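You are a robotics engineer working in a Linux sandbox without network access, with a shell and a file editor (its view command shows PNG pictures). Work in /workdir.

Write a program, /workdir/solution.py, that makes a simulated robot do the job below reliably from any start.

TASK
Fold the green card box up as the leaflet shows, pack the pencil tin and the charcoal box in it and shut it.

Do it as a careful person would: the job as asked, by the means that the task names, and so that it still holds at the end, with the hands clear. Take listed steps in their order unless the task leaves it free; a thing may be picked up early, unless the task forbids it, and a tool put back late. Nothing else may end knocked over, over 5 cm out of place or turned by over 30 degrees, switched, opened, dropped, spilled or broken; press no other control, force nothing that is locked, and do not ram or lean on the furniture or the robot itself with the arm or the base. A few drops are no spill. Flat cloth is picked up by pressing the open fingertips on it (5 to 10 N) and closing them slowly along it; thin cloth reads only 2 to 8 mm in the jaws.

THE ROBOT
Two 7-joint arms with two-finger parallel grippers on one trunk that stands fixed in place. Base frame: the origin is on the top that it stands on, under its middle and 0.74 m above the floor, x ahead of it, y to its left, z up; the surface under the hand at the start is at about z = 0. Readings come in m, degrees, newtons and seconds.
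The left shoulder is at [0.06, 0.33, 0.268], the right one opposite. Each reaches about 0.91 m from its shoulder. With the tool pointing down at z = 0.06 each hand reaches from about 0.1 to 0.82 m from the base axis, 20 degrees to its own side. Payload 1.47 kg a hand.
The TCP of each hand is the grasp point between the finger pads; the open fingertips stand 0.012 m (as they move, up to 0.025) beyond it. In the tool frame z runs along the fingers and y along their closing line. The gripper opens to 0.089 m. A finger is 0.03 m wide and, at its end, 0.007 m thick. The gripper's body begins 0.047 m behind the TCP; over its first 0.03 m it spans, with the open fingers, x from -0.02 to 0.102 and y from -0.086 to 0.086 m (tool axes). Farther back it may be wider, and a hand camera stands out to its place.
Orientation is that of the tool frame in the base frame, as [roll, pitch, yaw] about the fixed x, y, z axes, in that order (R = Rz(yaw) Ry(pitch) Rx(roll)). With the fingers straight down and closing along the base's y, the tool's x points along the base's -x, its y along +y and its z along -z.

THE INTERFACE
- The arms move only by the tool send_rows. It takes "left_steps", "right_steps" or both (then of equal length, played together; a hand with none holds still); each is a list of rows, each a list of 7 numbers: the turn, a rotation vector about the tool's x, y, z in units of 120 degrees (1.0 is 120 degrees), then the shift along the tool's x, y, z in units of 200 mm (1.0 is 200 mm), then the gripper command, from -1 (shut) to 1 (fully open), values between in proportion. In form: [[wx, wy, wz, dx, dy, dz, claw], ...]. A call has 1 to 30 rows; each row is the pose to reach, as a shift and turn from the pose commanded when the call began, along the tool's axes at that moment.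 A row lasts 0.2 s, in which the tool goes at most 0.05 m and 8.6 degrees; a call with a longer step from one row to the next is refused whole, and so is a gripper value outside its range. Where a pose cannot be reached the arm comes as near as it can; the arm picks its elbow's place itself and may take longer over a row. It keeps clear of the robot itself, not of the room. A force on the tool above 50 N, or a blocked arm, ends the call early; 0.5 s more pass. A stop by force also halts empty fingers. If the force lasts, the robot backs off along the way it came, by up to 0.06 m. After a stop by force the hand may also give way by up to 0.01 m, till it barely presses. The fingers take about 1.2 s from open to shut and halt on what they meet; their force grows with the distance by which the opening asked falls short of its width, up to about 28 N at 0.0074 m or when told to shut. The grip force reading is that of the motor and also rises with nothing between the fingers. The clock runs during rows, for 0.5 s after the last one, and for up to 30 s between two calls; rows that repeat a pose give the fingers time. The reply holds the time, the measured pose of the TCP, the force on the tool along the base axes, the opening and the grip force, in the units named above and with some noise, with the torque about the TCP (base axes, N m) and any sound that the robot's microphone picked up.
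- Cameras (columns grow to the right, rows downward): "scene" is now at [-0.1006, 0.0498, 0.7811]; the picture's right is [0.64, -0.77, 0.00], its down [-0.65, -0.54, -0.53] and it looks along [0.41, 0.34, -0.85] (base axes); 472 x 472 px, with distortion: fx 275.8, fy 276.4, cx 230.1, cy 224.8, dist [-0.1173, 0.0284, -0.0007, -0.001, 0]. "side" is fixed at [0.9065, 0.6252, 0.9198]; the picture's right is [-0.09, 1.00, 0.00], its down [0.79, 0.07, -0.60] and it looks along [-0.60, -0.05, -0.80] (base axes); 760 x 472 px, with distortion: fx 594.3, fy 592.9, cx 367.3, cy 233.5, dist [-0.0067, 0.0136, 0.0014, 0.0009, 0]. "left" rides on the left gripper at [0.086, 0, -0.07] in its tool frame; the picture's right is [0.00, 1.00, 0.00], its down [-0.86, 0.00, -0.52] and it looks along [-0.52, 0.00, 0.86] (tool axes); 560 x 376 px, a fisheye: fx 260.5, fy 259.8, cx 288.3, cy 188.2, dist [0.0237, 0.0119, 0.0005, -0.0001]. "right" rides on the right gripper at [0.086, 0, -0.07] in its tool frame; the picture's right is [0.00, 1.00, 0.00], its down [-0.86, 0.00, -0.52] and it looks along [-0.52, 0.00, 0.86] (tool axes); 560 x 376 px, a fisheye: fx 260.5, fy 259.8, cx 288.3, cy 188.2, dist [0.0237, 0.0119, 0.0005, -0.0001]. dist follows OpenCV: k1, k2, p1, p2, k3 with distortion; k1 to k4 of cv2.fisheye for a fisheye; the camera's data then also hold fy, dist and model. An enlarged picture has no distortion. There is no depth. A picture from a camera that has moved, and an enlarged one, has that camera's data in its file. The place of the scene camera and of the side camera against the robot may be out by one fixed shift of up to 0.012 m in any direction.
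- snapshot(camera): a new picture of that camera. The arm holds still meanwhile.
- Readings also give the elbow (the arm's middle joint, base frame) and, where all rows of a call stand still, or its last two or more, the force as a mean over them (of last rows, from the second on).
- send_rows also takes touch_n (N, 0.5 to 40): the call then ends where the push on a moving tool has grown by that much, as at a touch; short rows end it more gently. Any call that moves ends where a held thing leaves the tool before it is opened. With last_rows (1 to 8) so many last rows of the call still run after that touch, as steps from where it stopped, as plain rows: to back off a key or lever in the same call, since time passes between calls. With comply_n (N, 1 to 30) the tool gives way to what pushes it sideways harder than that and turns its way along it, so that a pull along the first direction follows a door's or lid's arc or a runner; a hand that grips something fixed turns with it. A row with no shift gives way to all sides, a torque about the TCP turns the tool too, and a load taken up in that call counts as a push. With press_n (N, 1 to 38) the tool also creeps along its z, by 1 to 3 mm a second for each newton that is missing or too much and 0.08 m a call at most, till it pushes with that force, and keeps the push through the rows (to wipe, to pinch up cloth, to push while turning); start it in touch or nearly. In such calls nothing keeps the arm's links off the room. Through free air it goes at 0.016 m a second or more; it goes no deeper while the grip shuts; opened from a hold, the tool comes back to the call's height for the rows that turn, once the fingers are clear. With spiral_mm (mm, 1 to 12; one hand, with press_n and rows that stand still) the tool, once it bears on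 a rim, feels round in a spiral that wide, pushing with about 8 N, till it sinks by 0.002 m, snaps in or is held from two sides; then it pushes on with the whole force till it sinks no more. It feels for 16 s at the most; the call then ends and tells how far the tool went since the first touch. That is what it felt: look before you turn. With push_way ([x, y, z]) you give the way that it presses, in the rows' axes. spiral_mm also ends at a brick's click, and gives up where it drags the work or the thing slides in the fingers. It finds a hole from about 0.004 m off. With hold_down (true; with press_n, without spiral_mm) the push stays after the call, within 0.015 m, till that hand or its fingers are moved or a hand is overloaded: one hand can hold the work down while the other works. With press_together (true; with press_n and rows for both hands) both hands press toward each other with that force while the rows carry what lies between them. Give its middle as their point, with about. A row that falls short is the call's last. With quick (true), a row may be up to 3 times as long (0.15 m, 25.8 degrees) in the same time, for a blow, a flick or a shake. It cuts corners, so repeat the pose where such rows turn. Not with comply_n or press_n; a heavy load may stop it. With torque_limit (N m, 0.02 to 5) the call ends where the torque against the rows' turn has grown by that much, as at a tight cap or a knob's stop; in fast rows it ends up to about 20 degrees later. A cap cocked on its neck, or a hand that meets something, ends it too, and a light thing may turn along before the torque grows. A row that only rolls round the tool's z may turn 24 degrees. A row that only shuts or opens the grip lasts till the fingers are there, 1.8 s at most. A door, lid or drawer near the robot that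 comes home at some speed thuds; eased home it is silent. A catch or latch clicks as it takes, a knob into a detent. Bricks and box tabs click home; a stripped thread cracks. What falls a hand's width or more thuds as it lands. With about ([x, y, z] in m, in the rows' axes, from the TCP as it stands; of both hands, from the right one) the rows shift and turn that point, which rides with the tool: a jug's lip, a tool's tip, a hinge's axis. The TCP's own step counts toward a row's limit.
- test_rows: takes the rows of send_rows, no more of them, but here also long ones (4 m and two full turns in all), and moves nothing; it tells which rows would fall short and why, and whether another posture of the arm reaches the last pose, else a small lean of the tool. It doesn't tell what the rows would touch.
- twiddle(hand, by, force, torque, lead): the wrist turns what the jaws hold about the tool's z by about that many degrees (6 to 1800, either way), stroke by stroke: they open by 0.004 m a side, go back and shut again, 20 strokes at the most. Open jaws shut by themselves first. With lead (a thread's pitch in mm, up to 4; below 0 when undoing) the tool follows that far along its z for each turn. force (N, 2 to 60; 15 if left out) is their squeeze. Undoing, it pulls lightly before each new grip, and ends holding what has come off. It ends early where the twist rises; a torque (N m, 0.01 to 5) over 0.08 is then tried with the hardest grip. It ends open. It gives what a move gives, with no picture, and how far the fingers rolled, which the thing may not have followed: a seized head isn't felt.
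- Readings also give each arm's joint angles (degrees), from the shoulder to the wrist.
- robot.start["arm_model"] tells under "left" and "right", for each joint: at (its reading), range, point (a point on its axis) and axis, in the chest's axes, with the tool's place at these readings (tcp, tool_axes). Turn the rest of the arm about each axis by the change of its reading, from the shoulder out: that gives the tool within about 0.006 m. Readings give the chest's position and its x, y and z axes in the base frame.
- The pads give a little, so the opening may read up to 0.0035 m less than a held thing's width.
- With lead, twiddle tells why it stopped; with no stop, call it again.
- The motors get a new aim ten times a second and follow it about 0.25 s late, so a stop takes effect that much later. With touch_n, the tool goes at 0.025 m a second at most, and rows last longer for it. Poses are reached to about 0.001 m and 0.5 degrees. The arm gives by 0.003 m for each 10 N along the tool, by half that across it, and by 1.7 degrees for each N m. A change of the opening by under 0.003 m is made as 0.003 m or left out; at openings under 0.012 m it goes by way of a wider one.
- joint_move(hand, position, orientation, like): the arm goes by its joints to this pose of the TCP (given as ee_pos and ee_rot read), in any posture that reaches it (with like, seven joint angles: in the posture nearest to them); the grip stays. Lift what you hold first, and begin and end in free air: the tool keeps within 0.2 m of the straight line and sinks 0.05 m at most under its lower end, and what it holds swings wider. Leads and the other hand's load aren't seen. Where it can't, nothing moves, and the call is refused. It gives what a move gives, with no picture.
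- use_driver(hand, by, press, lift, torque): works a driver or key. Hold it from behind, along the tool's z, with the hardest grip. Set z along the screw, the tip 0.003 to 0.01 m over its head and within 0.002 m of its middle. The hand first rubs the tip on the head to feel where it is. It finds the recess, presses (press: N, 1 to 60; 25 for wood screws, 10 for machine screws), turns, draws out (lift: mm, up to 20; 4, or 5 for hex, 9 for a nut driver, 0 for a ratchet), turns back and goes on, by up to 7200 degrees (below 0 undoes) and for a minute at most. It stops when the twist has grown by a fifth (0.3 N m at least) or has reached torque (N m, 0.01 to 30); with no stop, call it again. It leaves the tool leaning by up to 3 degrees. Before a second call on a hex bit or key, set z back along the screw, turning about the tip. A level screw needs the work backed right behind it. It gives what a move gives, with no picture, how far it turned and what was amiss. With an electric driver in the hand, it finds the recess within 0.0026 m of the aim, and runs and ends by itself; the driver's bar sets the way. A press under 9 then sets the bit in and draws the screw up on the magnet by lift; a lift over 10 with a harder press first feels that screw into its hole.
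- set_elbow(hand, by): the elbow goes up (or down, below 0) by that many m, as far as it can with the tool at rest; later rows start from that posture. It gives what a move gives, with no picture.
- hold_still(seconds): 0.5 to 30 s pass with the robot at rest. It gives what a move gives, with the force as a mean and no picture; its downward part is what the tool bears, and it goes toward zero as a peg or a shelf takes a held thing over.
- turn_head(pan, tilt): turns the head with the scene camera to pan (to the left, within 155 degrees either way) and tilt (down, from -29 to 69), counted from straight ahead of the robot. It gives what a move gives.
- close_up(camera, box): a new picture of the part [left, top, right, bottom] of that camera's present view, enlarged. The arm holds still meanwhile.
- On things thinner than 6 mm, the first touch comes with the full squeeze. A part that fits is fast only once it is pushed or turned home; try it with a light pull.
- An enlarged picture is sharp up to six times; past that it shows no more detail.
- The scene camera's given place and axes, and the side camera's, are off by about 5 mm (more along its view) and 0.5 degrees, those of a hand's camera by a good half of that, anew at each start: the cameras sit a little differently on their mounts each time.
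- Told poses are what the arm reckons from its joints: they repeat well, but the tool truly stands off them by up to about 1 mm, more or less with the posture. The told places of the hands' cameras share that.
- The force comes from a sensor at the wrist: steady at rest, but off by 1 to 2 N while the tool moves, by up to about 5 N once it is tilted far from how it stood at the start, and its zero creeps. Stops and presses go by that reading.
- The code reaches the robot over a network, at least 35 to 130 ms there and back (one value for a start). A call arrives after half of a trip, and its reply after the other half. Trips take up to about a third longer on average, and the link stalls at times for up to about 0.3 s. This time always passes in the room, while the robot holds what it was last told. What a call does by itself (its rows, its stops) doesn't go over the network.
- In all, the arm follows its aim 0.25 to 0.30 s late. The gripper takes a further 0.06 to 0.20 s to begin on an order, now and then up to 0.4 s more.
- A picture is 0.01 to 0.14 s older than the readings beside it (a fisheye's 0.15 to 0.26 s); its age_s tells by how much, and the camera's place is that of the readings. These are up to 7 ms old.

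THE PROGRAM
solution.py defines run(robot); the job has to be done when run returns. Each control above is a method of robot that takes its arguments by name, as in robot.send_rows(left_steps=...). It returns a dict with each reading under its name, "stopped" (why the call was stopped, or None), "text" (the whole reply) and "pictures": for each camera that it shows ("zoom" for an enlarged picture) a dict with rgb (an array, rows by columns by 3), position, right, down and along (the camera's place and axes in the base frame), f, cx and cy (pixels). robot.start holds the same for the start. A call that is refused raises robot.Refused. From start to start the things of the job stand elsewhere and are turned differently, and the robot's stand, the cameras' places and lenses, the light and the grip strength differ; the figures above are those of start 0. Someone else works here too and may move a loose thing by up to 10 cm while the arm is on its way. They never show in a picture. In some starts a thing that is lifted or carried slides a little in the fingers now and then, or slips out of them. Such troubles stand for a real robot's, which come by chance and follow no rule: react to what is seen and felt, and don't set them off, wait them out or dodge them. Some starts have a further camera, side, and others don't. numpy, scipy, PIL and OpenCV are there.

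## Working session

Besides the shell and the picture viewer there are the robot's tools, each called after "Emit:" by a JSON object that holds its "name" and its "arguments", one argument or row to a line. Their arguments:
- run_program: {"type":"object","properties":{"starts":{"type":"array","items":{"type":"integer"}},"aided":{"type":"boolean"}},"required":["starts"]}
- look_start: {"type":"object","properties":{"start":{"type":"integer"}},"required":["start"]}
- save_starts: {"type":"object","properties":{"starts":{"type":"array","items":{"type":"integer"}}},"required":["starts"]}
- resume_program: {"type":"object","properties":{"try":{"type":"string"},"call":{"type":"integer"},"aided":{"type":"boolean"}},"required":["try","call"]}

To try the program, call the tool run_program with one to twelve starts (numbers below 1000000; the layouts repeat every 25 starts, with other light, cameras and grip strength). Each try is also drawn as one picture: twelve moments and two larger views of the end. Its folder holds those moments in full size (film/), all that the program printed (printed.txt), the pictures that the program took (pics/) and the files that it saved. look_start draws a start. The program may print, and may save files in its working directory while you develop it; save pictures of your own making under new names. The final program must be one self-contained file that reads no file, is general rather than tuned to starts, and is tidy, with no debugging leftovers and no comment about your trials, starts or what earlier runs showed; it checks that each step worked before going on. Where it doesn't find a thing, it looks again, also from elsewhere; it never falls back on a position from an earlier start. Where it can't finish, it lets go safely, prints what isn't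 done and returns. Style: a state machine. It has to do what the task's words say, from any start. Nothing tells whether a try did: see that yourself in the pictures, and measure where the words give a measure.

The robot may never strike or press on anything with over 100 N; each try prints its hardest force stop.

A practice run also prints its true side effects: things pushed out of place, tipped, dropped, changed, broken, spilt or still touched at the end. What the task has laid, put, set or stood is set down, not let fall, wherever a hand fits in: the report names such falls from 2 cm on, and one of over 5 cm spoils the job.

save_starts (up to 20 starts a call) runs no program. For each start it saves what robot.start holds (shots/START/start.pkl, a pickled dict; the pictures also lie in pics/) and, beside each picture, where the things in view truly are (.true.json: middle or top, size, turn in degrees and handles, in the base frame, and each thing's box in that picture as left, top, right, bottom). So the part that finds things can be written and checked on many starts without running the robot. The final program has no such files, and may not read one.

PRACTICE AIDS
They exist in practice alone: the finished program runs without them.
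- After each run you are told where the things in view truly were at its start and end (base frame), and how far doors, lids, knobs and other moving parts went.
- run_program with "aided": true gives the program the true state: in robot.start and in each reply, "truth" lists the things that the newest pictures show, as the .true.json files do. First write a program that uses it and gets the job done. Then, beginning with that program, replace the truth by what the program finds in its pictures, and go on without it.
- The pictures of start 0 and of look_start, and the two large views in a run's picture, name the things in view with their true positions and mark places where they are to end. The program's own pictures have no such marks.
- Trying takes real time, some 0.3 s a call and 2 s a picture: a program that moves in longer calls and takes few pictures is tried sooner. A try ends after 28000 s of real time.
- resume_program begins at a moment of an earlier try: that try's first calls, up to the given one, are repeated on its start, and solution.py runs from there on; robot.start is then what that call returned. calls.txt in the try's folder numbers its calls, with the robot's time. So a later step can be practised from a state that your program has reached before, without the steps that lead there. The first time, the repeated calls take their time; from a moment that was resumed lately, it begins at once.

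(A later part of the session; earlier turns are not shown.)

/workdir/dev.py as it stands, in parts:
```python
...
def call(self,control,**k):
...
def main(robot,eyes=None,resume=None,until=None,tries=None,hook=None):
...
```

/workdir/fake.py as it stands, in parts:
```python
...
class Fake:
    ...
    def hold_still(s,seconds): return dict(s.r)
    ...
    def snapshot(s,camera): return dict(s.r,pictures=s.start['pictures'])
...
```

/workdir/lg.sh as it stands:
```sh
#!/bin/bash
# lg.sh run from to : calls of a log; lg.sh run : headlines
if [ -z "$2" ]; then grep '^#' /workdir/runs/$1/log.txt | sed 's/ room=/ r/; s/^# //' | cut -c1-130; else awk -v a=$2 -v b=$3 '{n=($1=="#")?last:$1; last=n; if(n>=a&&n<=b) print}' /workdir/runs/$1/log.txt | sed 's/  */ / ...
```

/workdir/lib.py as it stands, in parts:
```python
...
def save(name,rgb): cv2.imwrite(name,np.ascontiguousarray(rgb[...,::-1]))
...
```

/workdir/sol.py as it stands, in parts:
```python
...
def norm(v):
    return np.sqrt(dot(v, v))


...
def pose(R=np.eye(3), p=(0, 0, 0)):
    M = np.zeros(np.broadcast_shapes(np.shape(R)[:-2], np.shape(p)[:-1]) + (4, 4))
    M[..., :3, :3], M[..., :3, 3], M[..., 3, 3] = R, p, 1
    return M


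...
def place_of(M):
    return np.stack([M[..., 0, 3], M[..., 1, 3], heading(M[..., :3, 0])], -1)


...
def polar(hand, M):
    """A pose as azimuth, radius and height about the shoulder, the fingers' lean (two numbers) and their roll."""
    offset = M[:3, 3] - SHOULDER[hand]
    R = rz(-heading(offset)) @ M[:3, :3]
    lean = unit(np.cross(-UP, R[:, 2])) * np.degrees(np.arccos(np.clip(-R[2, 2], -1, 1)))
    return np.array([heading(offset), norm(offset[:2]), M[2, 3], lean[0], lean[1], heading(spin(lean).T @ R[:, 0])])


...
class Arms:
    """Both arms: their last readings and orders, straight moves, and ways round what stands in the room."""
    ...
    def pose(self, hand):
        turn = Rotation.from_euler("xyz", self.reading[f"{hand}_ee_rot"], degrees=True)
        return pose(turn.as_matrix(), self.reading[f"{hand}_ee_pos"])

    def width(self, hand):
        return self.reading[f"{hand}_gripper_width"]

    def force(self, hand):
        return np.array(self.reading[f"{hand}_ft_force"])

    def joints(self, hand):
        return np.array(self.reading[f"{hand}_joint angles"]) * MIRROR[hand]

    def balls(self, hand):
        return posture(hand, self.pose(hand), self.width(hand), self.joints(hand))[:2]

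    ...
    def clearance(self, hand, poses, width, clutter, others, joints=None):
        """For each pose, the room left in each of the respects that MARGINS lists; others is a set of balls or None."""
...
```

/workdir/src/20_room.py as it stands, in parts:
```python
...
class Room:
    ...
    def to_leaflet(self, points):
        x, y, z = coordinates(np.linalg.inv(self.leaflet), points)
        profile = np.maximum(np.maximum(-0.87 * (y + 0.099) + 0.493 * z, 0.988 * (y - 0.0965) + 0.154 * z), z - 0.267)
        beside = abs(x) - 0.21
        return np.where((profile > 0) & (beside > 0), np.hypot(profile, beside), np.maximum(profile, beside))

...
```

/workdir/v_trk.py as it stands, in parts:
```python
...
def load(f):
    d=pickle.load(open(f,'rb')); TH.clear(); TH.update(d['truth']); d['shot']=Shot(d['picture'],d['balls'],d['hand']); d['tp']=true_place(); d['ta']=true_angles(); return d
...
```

```bash
cd /workdir; export OMP_NUM_THREADS=1 OPENBLAS_NUM_THREADS=1; cat > /tmp/t1.py <<'E'
import sys; sys.path.insert(0,'/workdir'); from fk import *
job=load('runs/073_start118/job_333.pkl'); a=job.arms
for h in HANDS:
    M=a.pose(h); print(h,M[:3,3],np.round(polar(h,M)*[1,100,100,1,1,1]),a.joints(h),np.round(a.clearance(h,M[None],a.width(h),a.clutter(),a.balls(OTHER[h]),a.joints(h)[None])*1000))
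c,r=a.balls('right'); d=a.room.to_leaflet(c)-r; print(np.argsort(d)[:4],np.sort(d)[:4]); print(c[-13:-10],c[15:18])
print(place_of(a.room.leaflet),TH['green card box leaflet'])
E
python /tmp/t1.py; ./lg.sh 073_start118 332 333 170; python -c "
from PIL import Image
a=[Image.open('runs/073_start118/pics/'+f) for f in sorted(__import__('os').listdir('runs/073_start118/pics')) if f[:3] in('332','333') and f.endswith('png')]
m=Image.new('RGB',(560*len(a),376)); [m.paste(x,(560*i,0)) for i,x in enumerate(a)]; m.save('/tmp/a.png')"
```

```text
left [0.606 0.537 0.119] [ 21.  58.  12.   0.   0. 114.] [  15.6   28.5    6.2   96.9   -3.4   55.2 -112.2] [[ 85. 307. 216.  96.  46. 104.]]
right [0.366 0.232 0.211] [ 61.  64.  21.  -7. -40. -16.] [ 84.9  16.2 -24.6 119.8  -9.5   5.5  27.6] [[ 87. 162.  89. 190. 204. 104.]]
[13 22 23 21] [0.089 0.118 0.118 0.127]
[[0.382 0.236 0.327]
 [0.353 0.204 0.33 ]
 [0.304 0.16  0.261]] [[0.259 0.09  0.373]
 [0.266 0.103 0.401]
 [0.288 0.13  0.361]]
 332 t=602 snap look_at_box<recover:1453 
 333 t=602 snap look_at_box<recover:1453 
 333 trk lr (573,540,106.5) n=305 f=0.82 sd=0.4,0.14 RW=-2~1.6(27, 0) 1s
 333 ERR (1,1,-0.0)
# 333 t=602 shift_box [right wing] v0 by left room=24 at (573,540,106.5) -> (573,460,121.5)Traceback (most recent call last):
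  File "/tmp/t1.py", line 6, in <module>
    print(place_of(a.room.leaflet),TH['green card box leaflet'])
                                   ~~^^^^^^^^^^^^^^^^^^^^^^^^^^
KeyError: 'green card box leaflet'
Traceback (most recent call last):
AttributeError: '_idat' object has no attribute 'fileno'

During handling of the above exception, another exception occurred:

Traceback (most recent call last):
  File "<string>", line 4, in <module>
    m=Image.new('RGB',(560*len(a),376)); [m.paste(x,(560*i,0)) for i,x in enumerate(a)]; m.save('/tmp/a.png')
                                                                                         ~~~~~~^^^^^^^^^^^^^^
ValueError: cannot write empty image
```

View /tmp/a.png

```bash
cd /workdir; cat > /tmp/t2.py <<'E'
import re,glob,numpy as np
for f in sorted(glob.glob('/workdir/runs/07*/log.txt')):
    for l in open(f):
        m=re.search(r'F=\[(.*?)\]',l)
        if m and re.search('travel|give_way|approach<|view',l) and np.linalg.norm(np.array(m.group(1).split(),float))>5: print(f[14:26],re.sub(' +',' ',l.strip())[:130])
E
python /tmp/t2.py | head -20; ls runs/073_start118/pics | wc -l; ls runs/073_start118/pics | sed 's/_.*//' | uniq | tr '\n' ' ' | cut -c1-300; ./lg.sh 073_start109 442 456 130 | grep -v snap
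```

```text
070_start10/ 415 t=847 send travel<view:849 r tip=[ 17.5 126.7 183.6] F=[0.9 1.8 4.7] w=0.0 O=[ 0 -2 0] F=96 L=31
073_start118 328 t=599 send go<travel:918 r tip=[-49.6 297.4 192.2] F=[-9.9 12.1 40.4] w=0.0
280
000 003 004 005 010 013 025 026 036 037 055 056 066 067 068 076 095 104 111 112 123 124 145 146 150 151 168 169 178 179 188 189 196 197 206 207 217 220 232 233 242 243 247 248 257 258 261 262 287 288 292 295 298 309 310 315 316 325 326 341 342 346 347 360 367 376 377 380 381 388 389 391 392 399 400 
 442 trk lr (308,519,163.0) n=254 f=0.63 sd=0.4,0.10 1s
 442 ERR (-2,-0,-0.5) F-4
# 442 t=793 crease [back wall] v0 by right room=19 at (308,519,163.0)
 443 t=795 go<travel:918 l tip=[-0.1 -77.3 90.1] F=[-0.5 0.3 0.3] w=34.6 
 445 trk lr (308,519,163.0) n=258 f=0.65 sd=0.3,0.10 1s
 445 ERR (-2,-1,-0.5) F-4
 446 t=797 approach<take_wall:1547 l tip=[-0.6 -77.7 89.9] F=[-0.6 0.2 0.2] w=34.6 
 447 t=800 take_wall<back_wall:1796 l tip=[0.3 -77.7 29.5] F=[-0.5 0.6 0.1] w=34.6 
 448 t=802 take_wall<back_wall:1799 l tip=[0.2 -77.6 29.3] F=[-0.7 0.4 0.3] w=9.5 IW=96
 449 t=809 go<travel:918 r tip=[-108.6 299.6 237.6] F=[-0.8 0.3 1.] w=0.0 el=43 O=[-1 0 1] 
 450 t=810 set_ go<travel:918 
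 451 t=813 go<travel:918 r tip=[-1.2 359.7 98.] F=[-1. 0.4 1.2] w=0.0 el=187 O=[-1 0 0] 
 452 t=814 hold go<travel:918 r tip=[-1.6 359. 98.8] F=[-1. 0.4 1.3] w=0.0 el=187 O=[-1 0 0] 
 453 t=816 go<travel:918 r tip=[0.1 359.8 99.6] F=[-1. 0.5 1.1] w=0.0 el=187 O=[-1 0 0] 
 455 trk lr (305,518,162.9) n=287 f=0.69 sd=0.5,0.08 1s
 455 ERR (-1,0,-0.1) F-4
 456 t=818 approach<back_wall:1547 r tip=[-0.2 360.2 99.5] F=[-1. 0.5 1.2] w=0.0 el=186 O=[0 0 0] 
```

```bash
cd /workdir; cat > solution.py <<'E'
import sys; sys.path.insert(0,'/workdir'); import dev
from dev import *
import io,contextlib
OUT=sys.stdout
class X(BaseException): pass
def hook(job):
    mv=Arms.move; k=[0]
    def move(self,hand,*w,**o):
        k[0]+=1
        if k[0]<3: return mv(self,hand,*w,**o)
        for q in w:
            mv(self,hand,q,**o)
            print(np.round(self.pose(hand)[:3,3]*1000),np.round(self.joints(hand)),np.round(self.force(hand)),np.round(self.force('left')),file=OUT)
        if k[0]==4:
            self.call('snapshot',camera='scene'); self.call('snapshot',camera='right'); raise X
    Arms.move=move
def run(robot):
    with open('log.txt','w') as f, contextlib.redirect_stdout(f):
        try: dev.main(robot,resume='/workdir/runs/073_start118/job_323.pkl',hook=hook)
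        except X: pass
E
sed -n '318,330p' runs/073_start118/calls.txt | tr '\n' ';'
```

```text
318 581.5 s send_rows;319 583.9 s send_rows;320 588.4 s send_rows;321 590.6 s send_rows;322 592.1 s send_rows;323 592.2 s snapshot;324 594.2 s send_rows;325 595.2 s set_elbow;326 596.6 s send_rows;327 597.6 s set_elbow;328 599.4 s send_rows;329 600.4 s send_rows;330 601.2 s send_rows;
```

Emit:
{"name": "resume_program", "arguments": {
  "try": "073_start118",
  "call": 323,
  "aided": true
}}

```text
start 118: the program ran to its end; ended at 608 s after 15 calls; force stops 0; side effects: none; picture: runs/074_start118/film.png
truly, at the start (base frame, m): green card box middle [0.289, 0.377, 0.002], turned 104.0 degrees; pencil tin middle [0.525, 0.588, 0.009], turned -128.0 degrees; green card box inside top [0.288, 0.376, 0.003], turned 104.0 degrees; charcoal box middle [0.101, 0.093, 0.009], turned -55.0 degrees; green card box leaflet middle [0.55, 0.147, 0.133], turned -151.0 degrees; green card box left side middle [0.316, 0.269, 0.002], turned to 0.0 degrees (shut 90.0, open 0.0); green card box right side middle [0.263, 0.485, 0.002], turned to 0.0 degrees (shut 90.0, open 0.0); green card box left front ear middle [0.42, 0.294, 0.002], turned to -0.0 degrees (shut 90.0, open 0.0); green card box right back ear middle [0.16, 0.459, 0.002], turned to 0.0 degrees (shut 90.0, open 0.0); green card box left back ear middle [0.213, 0.244, 0.002], turned to 0.0 degrees (shut 90.0, open 0.0); green card box right front ear middle [0.368, 0.51, 0.002], turned to -0.0 degrees (shut 90.0, open 0.0)
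truly, at the end (base frame, m): green card box middle [0.551, 0.48, 0.002], turned 135.0 degrees; pencil tin middle [0.339, 0.689, 0.009], turned -128.0 degrees; green card box inside top [0.549, 0.479, 0.003], turned 135.0 degrees; charcoal box middle [0.101, 0.093, 0.009], turned -55.0 degrees; green card box wall top middle [0.606, 0.536, 0.051], turned to 82.6 degrees (shut 90.0, open 0.0); green card box inner wall middle [0.603, 0.533, 0.027], turned to 96.4 degrees (shut 90.0, open 0.0); green card box front wall middle [0.609, 0.538, 0.026], turned to 89.5 degrees (shut 90.0, open 0.0); green card box right front ear middle [0.565, 0.576, 0.027], turned to 89.6 degrees (shut 90.0, open 0.0); green card box left front ear middle [0.646, 0.495, 0.026], turned to 89.6 degrees (shut 90.0, open 0.0); green card box lid flap middle [0.336, 0.265, 0.002], turned to 0.2 degrees (shut 90.0, open 0.0); green card box lid middle [0.404, 0.333, 0.002], turned to 0.0 degrees (shut 90.0, open 0.0); green card box left lid wing middle [0.459, 0.274, 0.02], turned to 93.4 degrees (shut 90.0, open 0.0); green card box right side middle [0.489, 0.541, 0.026], turned to 88.8 degrees (shut 90.0, open 0.0); green card box left side middle [0.612, 0.419, 0.026], turned to 90.5 degrees (shut 90.0, open 0.0); green card box right lid wing middle [0.331, 0.402, 0.002], turned to 0.2 degrees (shut 90.0, open 0.0); green card box right back ear middle [0.454, 0.468, 0.027], turned to 92.5 degrees (shut 90.0, open 0.0)
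truly, parts that move: green card box left side turns from 90 (shut) to 0 (open) degrees: 0 at the start, 0 to 153.7 on the way, 90.5 at the end; green card box right side turns from 90 (shut) to 0 (open) degrees: 0 at the start, 0 to 145.1 on the way, 88.8 at the end; green card box left front ear turns from 90 (shut) to 0 (open) degrees: -0 at the start, -54.6 to 156.7 on the way, 89.6 at the end; green card box right back ear turns from 90 (shut) to 0 (open) degrees: 0 at the start, -24.9 to 159.3 on the way, 92.5 at the end; green card box left back ear turns from 90 (shut) to 0 (open) degrees: 0 at the start, -54.5 to 156.9 on the way, 91.3 at the end; green card box right front ear turns from 90 (shut) to 0 (open) degrees: -0 at the start, -25 to 156.2 on the way, 89.6 at the end; green card box front wall turns from 90 (shut) to 0 (open) degrees: -0 at the start, -0.1 to 90.6 on the way, 89.5 at the end; green card box wall top turns from 90 (shut) to 0 (open) degrees: -0 at the start, -0 to 97.8 on the way, 82.6 at the end
[354.  83. 238.] [ 83. -10. -27. 135. -16.  27.  24.] [-0. -0.  0.] [-0. -0.  0.]
[357. 110. 226.] [ 83.  -4. -27. 134. -15.  22.  24.] [-0. -0.  0.] [-0. -0.  0.]
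[359. 137. 214.] [ 83.   1. -26. 131. -13.  17.  24.] [-0. -0.  0.] [-0. -0.  0.]
[359. 165. 203.] [ 83.   6. -25. 129. -12.  12.  26.] [-0. -0.  0.] [-0. -0.  0.]
[359. 193. 191.] [ 83.  12. -23. 126.  -9.   8.  26.] [-0. -0.  0.] [-0. -0.  0.]
[358. 221. 179.] [ 86.  18. -25. 122.  -6.   5.  26.] [-0. -0.  0.] [-0. -0.  0.]
[359. 244. 159.] [ 85.  24. -24. 120.  -6.  -2.  25.] [ 0. -0.  0.] [-0. -0.  0.]
[360. 266. 137.] [ 84.  30. -23. 117.  -6.  -8.  24.] [-0. -0.  0.] [-0. -0.  0.]
[362. 288. 118.] [ 85.  36. -23. 113.  -6. -13.  23.] [-0. -0.  0.] [-0. -0.  0.]
```

```bash
cd /workdir; cat > solution.py <<'E'
import numpy as np
from PIL import Image
def run(robot):
    def show(r): print(r['time'],np.round(r['right_ft_force']),r['right_joint angles'],r['right_ee_pos'],[(t['centre'],t['yaw']) for t in r.get('truth',[]) if t['name']=='green card box'])
    show(robot.start); P=[]
    for c in ('scene','right'):
        r=robot.snapshot(camera=c); show(r); P.append(Image.fromarray(r['pictures'][c]['rgb']))
    for k in range(3): show(robot.hold_still(seconds=0.5))
    m=Image.new('RGB',(1032,472)); m.paste(P[0],(0,0)); m.paste(P[1],(472,0)); m.save('/tmp/a.png')
E
```

```text
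(no output)
```

Emit:
{"name": "resume_program", "arguments": {
  "try": "073_start118",
  "call": 328,
  "aided": true
}}

```text
start 118: the program crashed; ended at 600 s after 1 calls; force stops 0; side effects: kit box leaflet is still touched; picture: runs/075_start118/film.png
truly, at the start (base frame, m): green card box middle [0.289, 0.377, 0.002], turned 104.0 degrees; pencil tin middle [0.525, 0.588, 0.009], turned -128.0 degrees; green card box inside top [0.288, 0.376, 0.003], turned 104.0 degrees; charcoal box middle [0.101, 0.093, 0.009], turned -55.0 degrees; green card box leaflet middle [0.55, 0.147, 0.133], turned -151.0 degrees; green card box left side middle [0.316, 0.269, 0.002], turned to 0.0 degrees (shut 90.0, open 0.0); green card box right side middle [0.263, 0.485, 0.002], turned to 0.0 degrees (shut 90.0, open 0.0); green card box left front ear middle [0.42, 0.294, 0.002], turned to -0.0 degrees (shut 90.0, open 0.0); green card box right back ear middle [0.16, 0.459, 0.002], turned to 0.0 degrees (shut 90.0, open 0.0); green card box left back ear middle [0.213, 0.244, 0.002], turned to 0.0 degrees (shut 90.0, open 0.0); green card box right front ear middle [0.368, 0.51, 0.002], turned to -0.0 degrees (shut 90.0, open 0.0)
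truly, at the end (base frame, m): green card box middle [0.573, 0.534, 0.002], turned 111.0 degrees; pencil tin middle [0.339, 0.689, 0.009], turned -128.0 degrees; green card box inside top [0.571, 0.533, 0.003], turned 111.0 degrees; charcoal box middle [0.101, 0.093, 0.009], turned -55.0 degrees; green card box wall top middle [0.646, 0.561, 0.051], turned to 82.6 degrees (shut 90.0, open 0.0); green card box inner wall middle [0.642, 0.56, 0.027], turned to 96.4 degrees (shut 90.0, open 0.0); green card box front wall middle [0.649, 0.563, 0.026], turned to 89.5 degrees (shut 90.0, open 0.0); green card box right front ear middle [0.626, 0.616, 0.027], turned to 89.6 degrees (shut 90.0, open 0.0); green card box left side middle [0.603, 0.453, 0.026], turned to 90.5 degrees (shut 90.0, open 0.0); green card box right side middle [0.542, 0.615, 0.026], turned to 88.8 degrees (shut 90.0, open 0.0); green card box left back ear middle [0.52, 0.452, 0.026], turned to 91.1 degrees (shut 90.0, open 0.0); green card box right back ear middle [0.479, 0.563, 0.027], turned to 92.1 degrees (shut 90.0, open 0.0); green card box back wall middle [0.473, 0.497, 0.002], turned to -0.0 degrees (shut 90.0, open 0.0); green card box leaflet middle [0.568, 0.292, 0.133], turned -173.0 degrees; green card box left lid wing middle [0.404, 0.384, 0.02], turned to 93.4 degrees (shut 90.0, open 0.0); green card box lid middle [0.378, 0.461, 0.002], turned to 0.0 degrees (shut 90.0, open 0.0)
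truly, parts that move: green card box left side turns from 90 (shut) to 0 (open) degrees: 0 at the start, 0 to 90.5 on the way, 90.5 at the end; green card box right side turns from 90 (shut) to 0 (open) degrees: 0 at the start, 0 to 88.8 on the way, 88.8 at the end; green card box left front ear turns from 90 (shut) to 0 (open) degrees: -0 at the start, -0 to -0 on the way, -0 at the end; green card box right back ear turns from 90 (shut) to 0 (open) degrees: 0 at the start, 0 to 92.5 on the way, 92.1 at the end; green card box left back ear turns from 90 (shut) to 0 (open) degrees: 0 at the start, 0 to 91.3 on the way, 91.1 at the end; green card box right front ear turns from 90 (shut) to 0 (open) degrees: -0 at the start, -0 to 89.6 on the way, 89.6 at the end; green card box wall top turns from 90 (shut) to 0 (open) degrees: 82.6 at the start, 82.6 to 82.6 on the way, 82.6 at the end; green card box inner wall turns from 90 (shut) to 0 (open) degrees: 96.4 at the start, 96.4 to 96.4 on the way, 96.4 at the end
599.4 [ -2. -16.  40.] [85.2, 14.8, -25.0, 120.7, -9.5, 7.5, 28.4] [0.3653, 0.2225, 0.2113] [([0.573, 0.534, 0.002], 111.0)]
Traceback (most recent call last):
  File "solution.py", line 7, in run
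    r=robot.snapshot(camera=c); show(r); P.append(Image.fromarray(r['pictures'][c]['rgb']))
                                ~~~~^^^
  File "solution.py", line 4, in show
    def show(r): print(r['time'],np.round(r['right_ft_force']),r['right_joint angles'],r['right_ee_pos'],[(t['centre'],t['yaw']) for t in r.get('truth',[]) if t['name']=='green card box'])
                       ~^^^^^^^^
KeyError: 'time'
```

```bash
cd /workdir && ls && wc -l src/*.py && cat build.sh && cat ed.py && cat stub_dev.py
```

```text
__pycache__
an_coll.py
build.sh
d_way.py
dev.py
dev_old.py
ed.py
exp_coll.py
exp_drag.py
exp_sides.py
fake.py
fakes.sh
fit_coll.py
fit_coll2.py
fit_coll3.py
fk.py
geo.py
hh.py
kin.py
kin2.py
lg.sh
lib.py
maps.py
mont.py
offl.py
p_test.py
pics
pr.sh
runs
shots
sol.py
solution.py
src
src_ctx6
src_ctx7
src_ctx8
start0
steps.py
stub.py
stub_dev.py
tab.py
v_balls.py
v_ch.py
v_cmp.py
v_col.py
v_crop.py
v_itm.py
v_its.py
v_leaf.py
v_one.py
v_rep.py
v_res.py
v_sur.py
v_trk.py
   219 src/10_geometry.py
   164 src/20_room.py
   290 src/30_plan.py
   283 src/40_arms.py
   126 src/50_shot.py
   167 src/52_fit.py
   260 src/55_eyes.py
   464 src/60_skills.py
   185 src/70_job.py
  2158 total
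#!/bin/bash
cat /workdir/src/*.py > /workdir/sol.py
def sub(path, old, new):
    path='/workdir/src/'+[f for f in __import__('os').listdir('/workdir/src') if f.startswith(str(path))][0]
    s=open(path).read()
    assert s.count(old)==1, (path, old[:80], s.count(old))
    open(path,'w').write(s.replace(old,new))
def cut(path, a, b, new):
    path='/workdir/src/'+[f for f in __import__('os').listdir('/workdir/src') if f.startswith(str(path))][0]
    s=open(path).read()
    assert s.count(a)==1, (path, a, s.count(a))
    i=s.index(a); j=s.index(b,i) if b else len(s)
    open(path,'w').write(s[:i]+new+s[j:])
import sys; sys.path.insert(0,'/workdir'); import dev
def run(robot): dev.quiet(robot)
```

```bash
cd /workdir && cat src/70_job.py
```

```text
# ---------------------------------------------------------------------------------- the state machine

STEPS = (("right side", "left side"), ("right back ear", "left back ear"), ("right front ear", "left front ear"),
         ("front wall",), ("right wing", "left wing"), ("flap",), ("back wall",), ("pencil tin",), ("charcoal box",), ("lid",))
GOOD_ANGLES = {"side": (81, 98), "ear": (86, 112), "wing": (86, 106), "flap": (45, 80), "back wall": (32, 75),
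               "front wall": (82, 97), "lid": (86, 102)}
TRIES, MOVES = 6, 60


class Job:
    """Each state is a method that does its part and returns the next state."""

    def __init__(self, robot):
        self.arms = Arms(robot)
        self.eyes = Eyes(self.arms)
        self.hands = Hands(self.arms, self.eyes)
        self.done, self.worked, self.surveyed = set(), None, False
        self.failures, self.moves = 0, 0

    def remaining(self):
        return [names for group in STEPS if (names := [name for name in group if name not in self.done])]

    def survey(self):
        for hand in HANDS:
            self.arms.lift(hand, TRAVEL_Z)
        self.eyes.survey()
        self.surveyed = True
        return self.choose

    def choose(self):
        """Picks the next step and where to do it."""
        if not self.remaining():
            return self.finish
        (now, *later), eyes, hands = self.remaining(), self.eyes, self.hands
        station = find_station(self.arms.room, eyes.angles, eyes.loose(), place_of(eyes.box()), now, sum(later, []))
        hands.begin(station)
        if hands.obstacle():
            state = self.clear
        elif len(station.route) > 1:
            state = self.shift_box
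        else:
            state = self.pack if station.name in ITEMS else self.crease
        if (state != self.crease or not hands.holds_for(station)) and hands.release():
            eyes.look_at_box(slack=2)
            return self.choose
        return state

    def clear(self):
        """Puts a loose thing out of the way."""
        self.park(self.hands.obstacle(), HANDS)
        return self.moved

    def shift_box(self):
        hands, route = self.hands, self.hands.station.route
        if len(wall_grips(self.eyes.angles)):
            hands.slide(route)
            self.eyes.look_at_box()
        else:
            goal = route[np.argmin(np.r_[(norm(route[:, :2] - route[0, :2]) < 0.08) & (abs(route[:, 2] - route[0, 2]) < 20), False]) - 1]
            if abs(goal[2] - route[0, 2]) < 5 or not hands.nudge(goal):
                hands.drag(goal)
        return self.moved

    def moved(self):
        self.moves += 1
        if self.moves > MOVES:
            raise Failed("things don't come to lie where they should")
        return self.choose

    def crease(self):
        hands, station = self.hands, self.hands.station
        self.worked = station.name
        if station.name in ("back wall", "lid"):
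            (hands.lid if station.name == "lid" else hands.back_wall)(station)
        else:
            hands.hold(station)
            {"ear": hands.ear, "wall": hands.front_wall}.get(station.name.split()[-1], hands.fold)(station)
        return self.check

    def check(self):
        """Looks whether the crease of the last step stands as it should."""
        name, result = self.hands.station.name, self.hands.station.stage.result
        self.eyes.angles.update(result)
        self.eyes.look_at_box(self.worked)
        low, high = GOOD_ANGLES.get(name) or GOOD_ANGLES[name.split()[-1]]
        if not low <= self.eyes.angles[name] <= high:
            raise Failed(f"the {name} stands at {self.eyes.angles[name]:.0f} degrees")
        if name == "front wall":
            self.eyes.angles.update(result)
        return self.step_done

    def pack(self):
        hands, name, hand = self.hands, self.hands.station.name, self.hands.station.hands[WORKING]
        grasps = item_grasps(name, (0, 8, -8))
        packed = np.array([shift(y=PACKED_Y[name], z=CARD) @ flat((0, 0, turn)) @ grasps for turn in (0, 180)])
        there = self.arms.room.fit(hand, hands.box() @ packed, 0.06)[2]
        free = np.minimum(np.minimum(hands.grasp_room(name, hand, grasps, self.eyes.items[name][None])[0], there.max(0)), ENOUGH)
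        i = np.argmax(free)
        if free[i] < 0.004:
            self.park(name, [hand])
            return self.moved
        hands.pick(name, hand, grasps[i])
        hands.put_in_box(name, packed[np.argmax(there[:, i]), i])
        return self.step_done

    def park(self, name, takers):
        """Moves a loose thing to where it is in nobody's way and one of these hands can take it up."""
        hands, room, eyes = self.hands, self.arms.room, self.eyes
        start, grasps = eyes.items[name], item_grasps(name, (0, 8, -8, 15, -15, 30, -30))
        places = np.array([(x, y, start[2] + turn) for x in np.arange(-0.2, 0.8, 0.03) for y in np.arange(-0.9, 0.9, 0.03)
                           for turn in range(0, 360, 30)])
        corners = apply(flat(places), rectangle(*ITEMS[name][:2]))
        places = places[np.minimum(room.on_table(corners), room.to_furniture(corners)).min(-1) > 0.03]
        free = np.max([in_parts(lambda part: hands.grasp_room(name, taker, grasps[:2], part).max(1), places) for taker in takers], 0)
        places, free = places[free > AMPLE], free[free > AMPLE]
        away = np.minimum(hands.station.room_for(name, places), near_item(name, places, eyes.solid_points(without=name)))
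        places, free, away = (part[away > 0.025] for part in (places, free, away))
        bare = eyes.shot("scene").evidence("bare wood", apply(flat(places), rim(rectangle(0.14, 0.08), 0.02)[0])).mean(-1)
        cost = (norm((places - start) * [1, 1, 0]) + 0.0005 * abs(wrap(places[:, 2] - start[2])) - 0.15 * bare
                + 3 * np.maximum(0.16 - away, 0) + 5 * np.maximum(0.05 - free, 0))
        options = []
        for hand in HANDS:
            free = np.minimum(hands.grasp_room(name, hand, grasps, start[None])[0], ENOUGH)
            detour = 0.6 * (behind_mast(hand, places) != behind_mast(hand, start))
            for i in np.argsort(-free, kind="stable")[:min(4, (free > 0).sum())]:
                there = in_parts(lambda part: hands.grasp_room(name, hand, grasps[i, None], part)[:, 0], places)
                options += [(cost[k] + detour[k] + cramped(free[i]) + cramped(there[k]) + 0.005 * i, hand, i, k) for k in np.nonzero(there > ENOUGH)[0]]
        if not options:
            raise Failed(f"found no way to move the {name}")
        _, hand, i, k = min(options)
        hands.pick(name, hand, grasps[i])
        hands.put(name, flat(places[k]) @ grasps[i], places[k])

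    def step_done(self):
        self.done.add(self.hands.station.name)
        self.worked, self.failures, self.moves, self.arms.room.caution = None, 0, 0, 0.0
        return self.choose

    def after(self, failure):
        """The state that follows a failure."""
        harmless = isinstance(failure, (Changed, Cramped))
        self.moves += 2 * harmless
        self.failures += not harmless or self.moves > MOVES
        if isinstance(failure, Cramped) and self.surveyed:
            self.arms.room.caution = (self.arms.room.caution + 0.006) % 0.02
        return self.recover if self.failures < TRIES else self.finish if self.failures == TRIES else None

    def recover(self):
        """Hands off, then a fresh look."""
        self.let_go()
        if not self.surveyed:
            return self.survey
        self.eyes.taken &= self.done
        self.eyes.look_at_box(self.worked, slack=2)
        return self.choose

    def let_go(self):
        arms = self.arms
        if arms.loaded:
            self.hands.unload()
        for hand in HANDS:
            if not self.hands.holding or hand != self.hands.holding[0]:
                arms.aim[hand] = arms.pose(hand)
                if arms.reading[f"{hand}_grip_force"] > 10 and arms.width(hand) > 0.0005:
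                    arms.grip(hand, arms.width(hand) + 0.015)
                arms.lift(hand, 0.12)
        self.hands.release()
        self.eyes.tie(None)
        arms.busy = None

    def finish(self):
        self.let_go()


def run(robot):
    job = Job(robot)
    state = job.survey
    while state:
        try:
            state = state()
        except Failed as failure:
            print(f"Trouble: {failure}.")
            state = job.after(failure)
    missing = sum(job.remaining(), [])
    print(f"Not done: {', '.join(missing)}." if missing else "The box is folded, packed and shut.")
```

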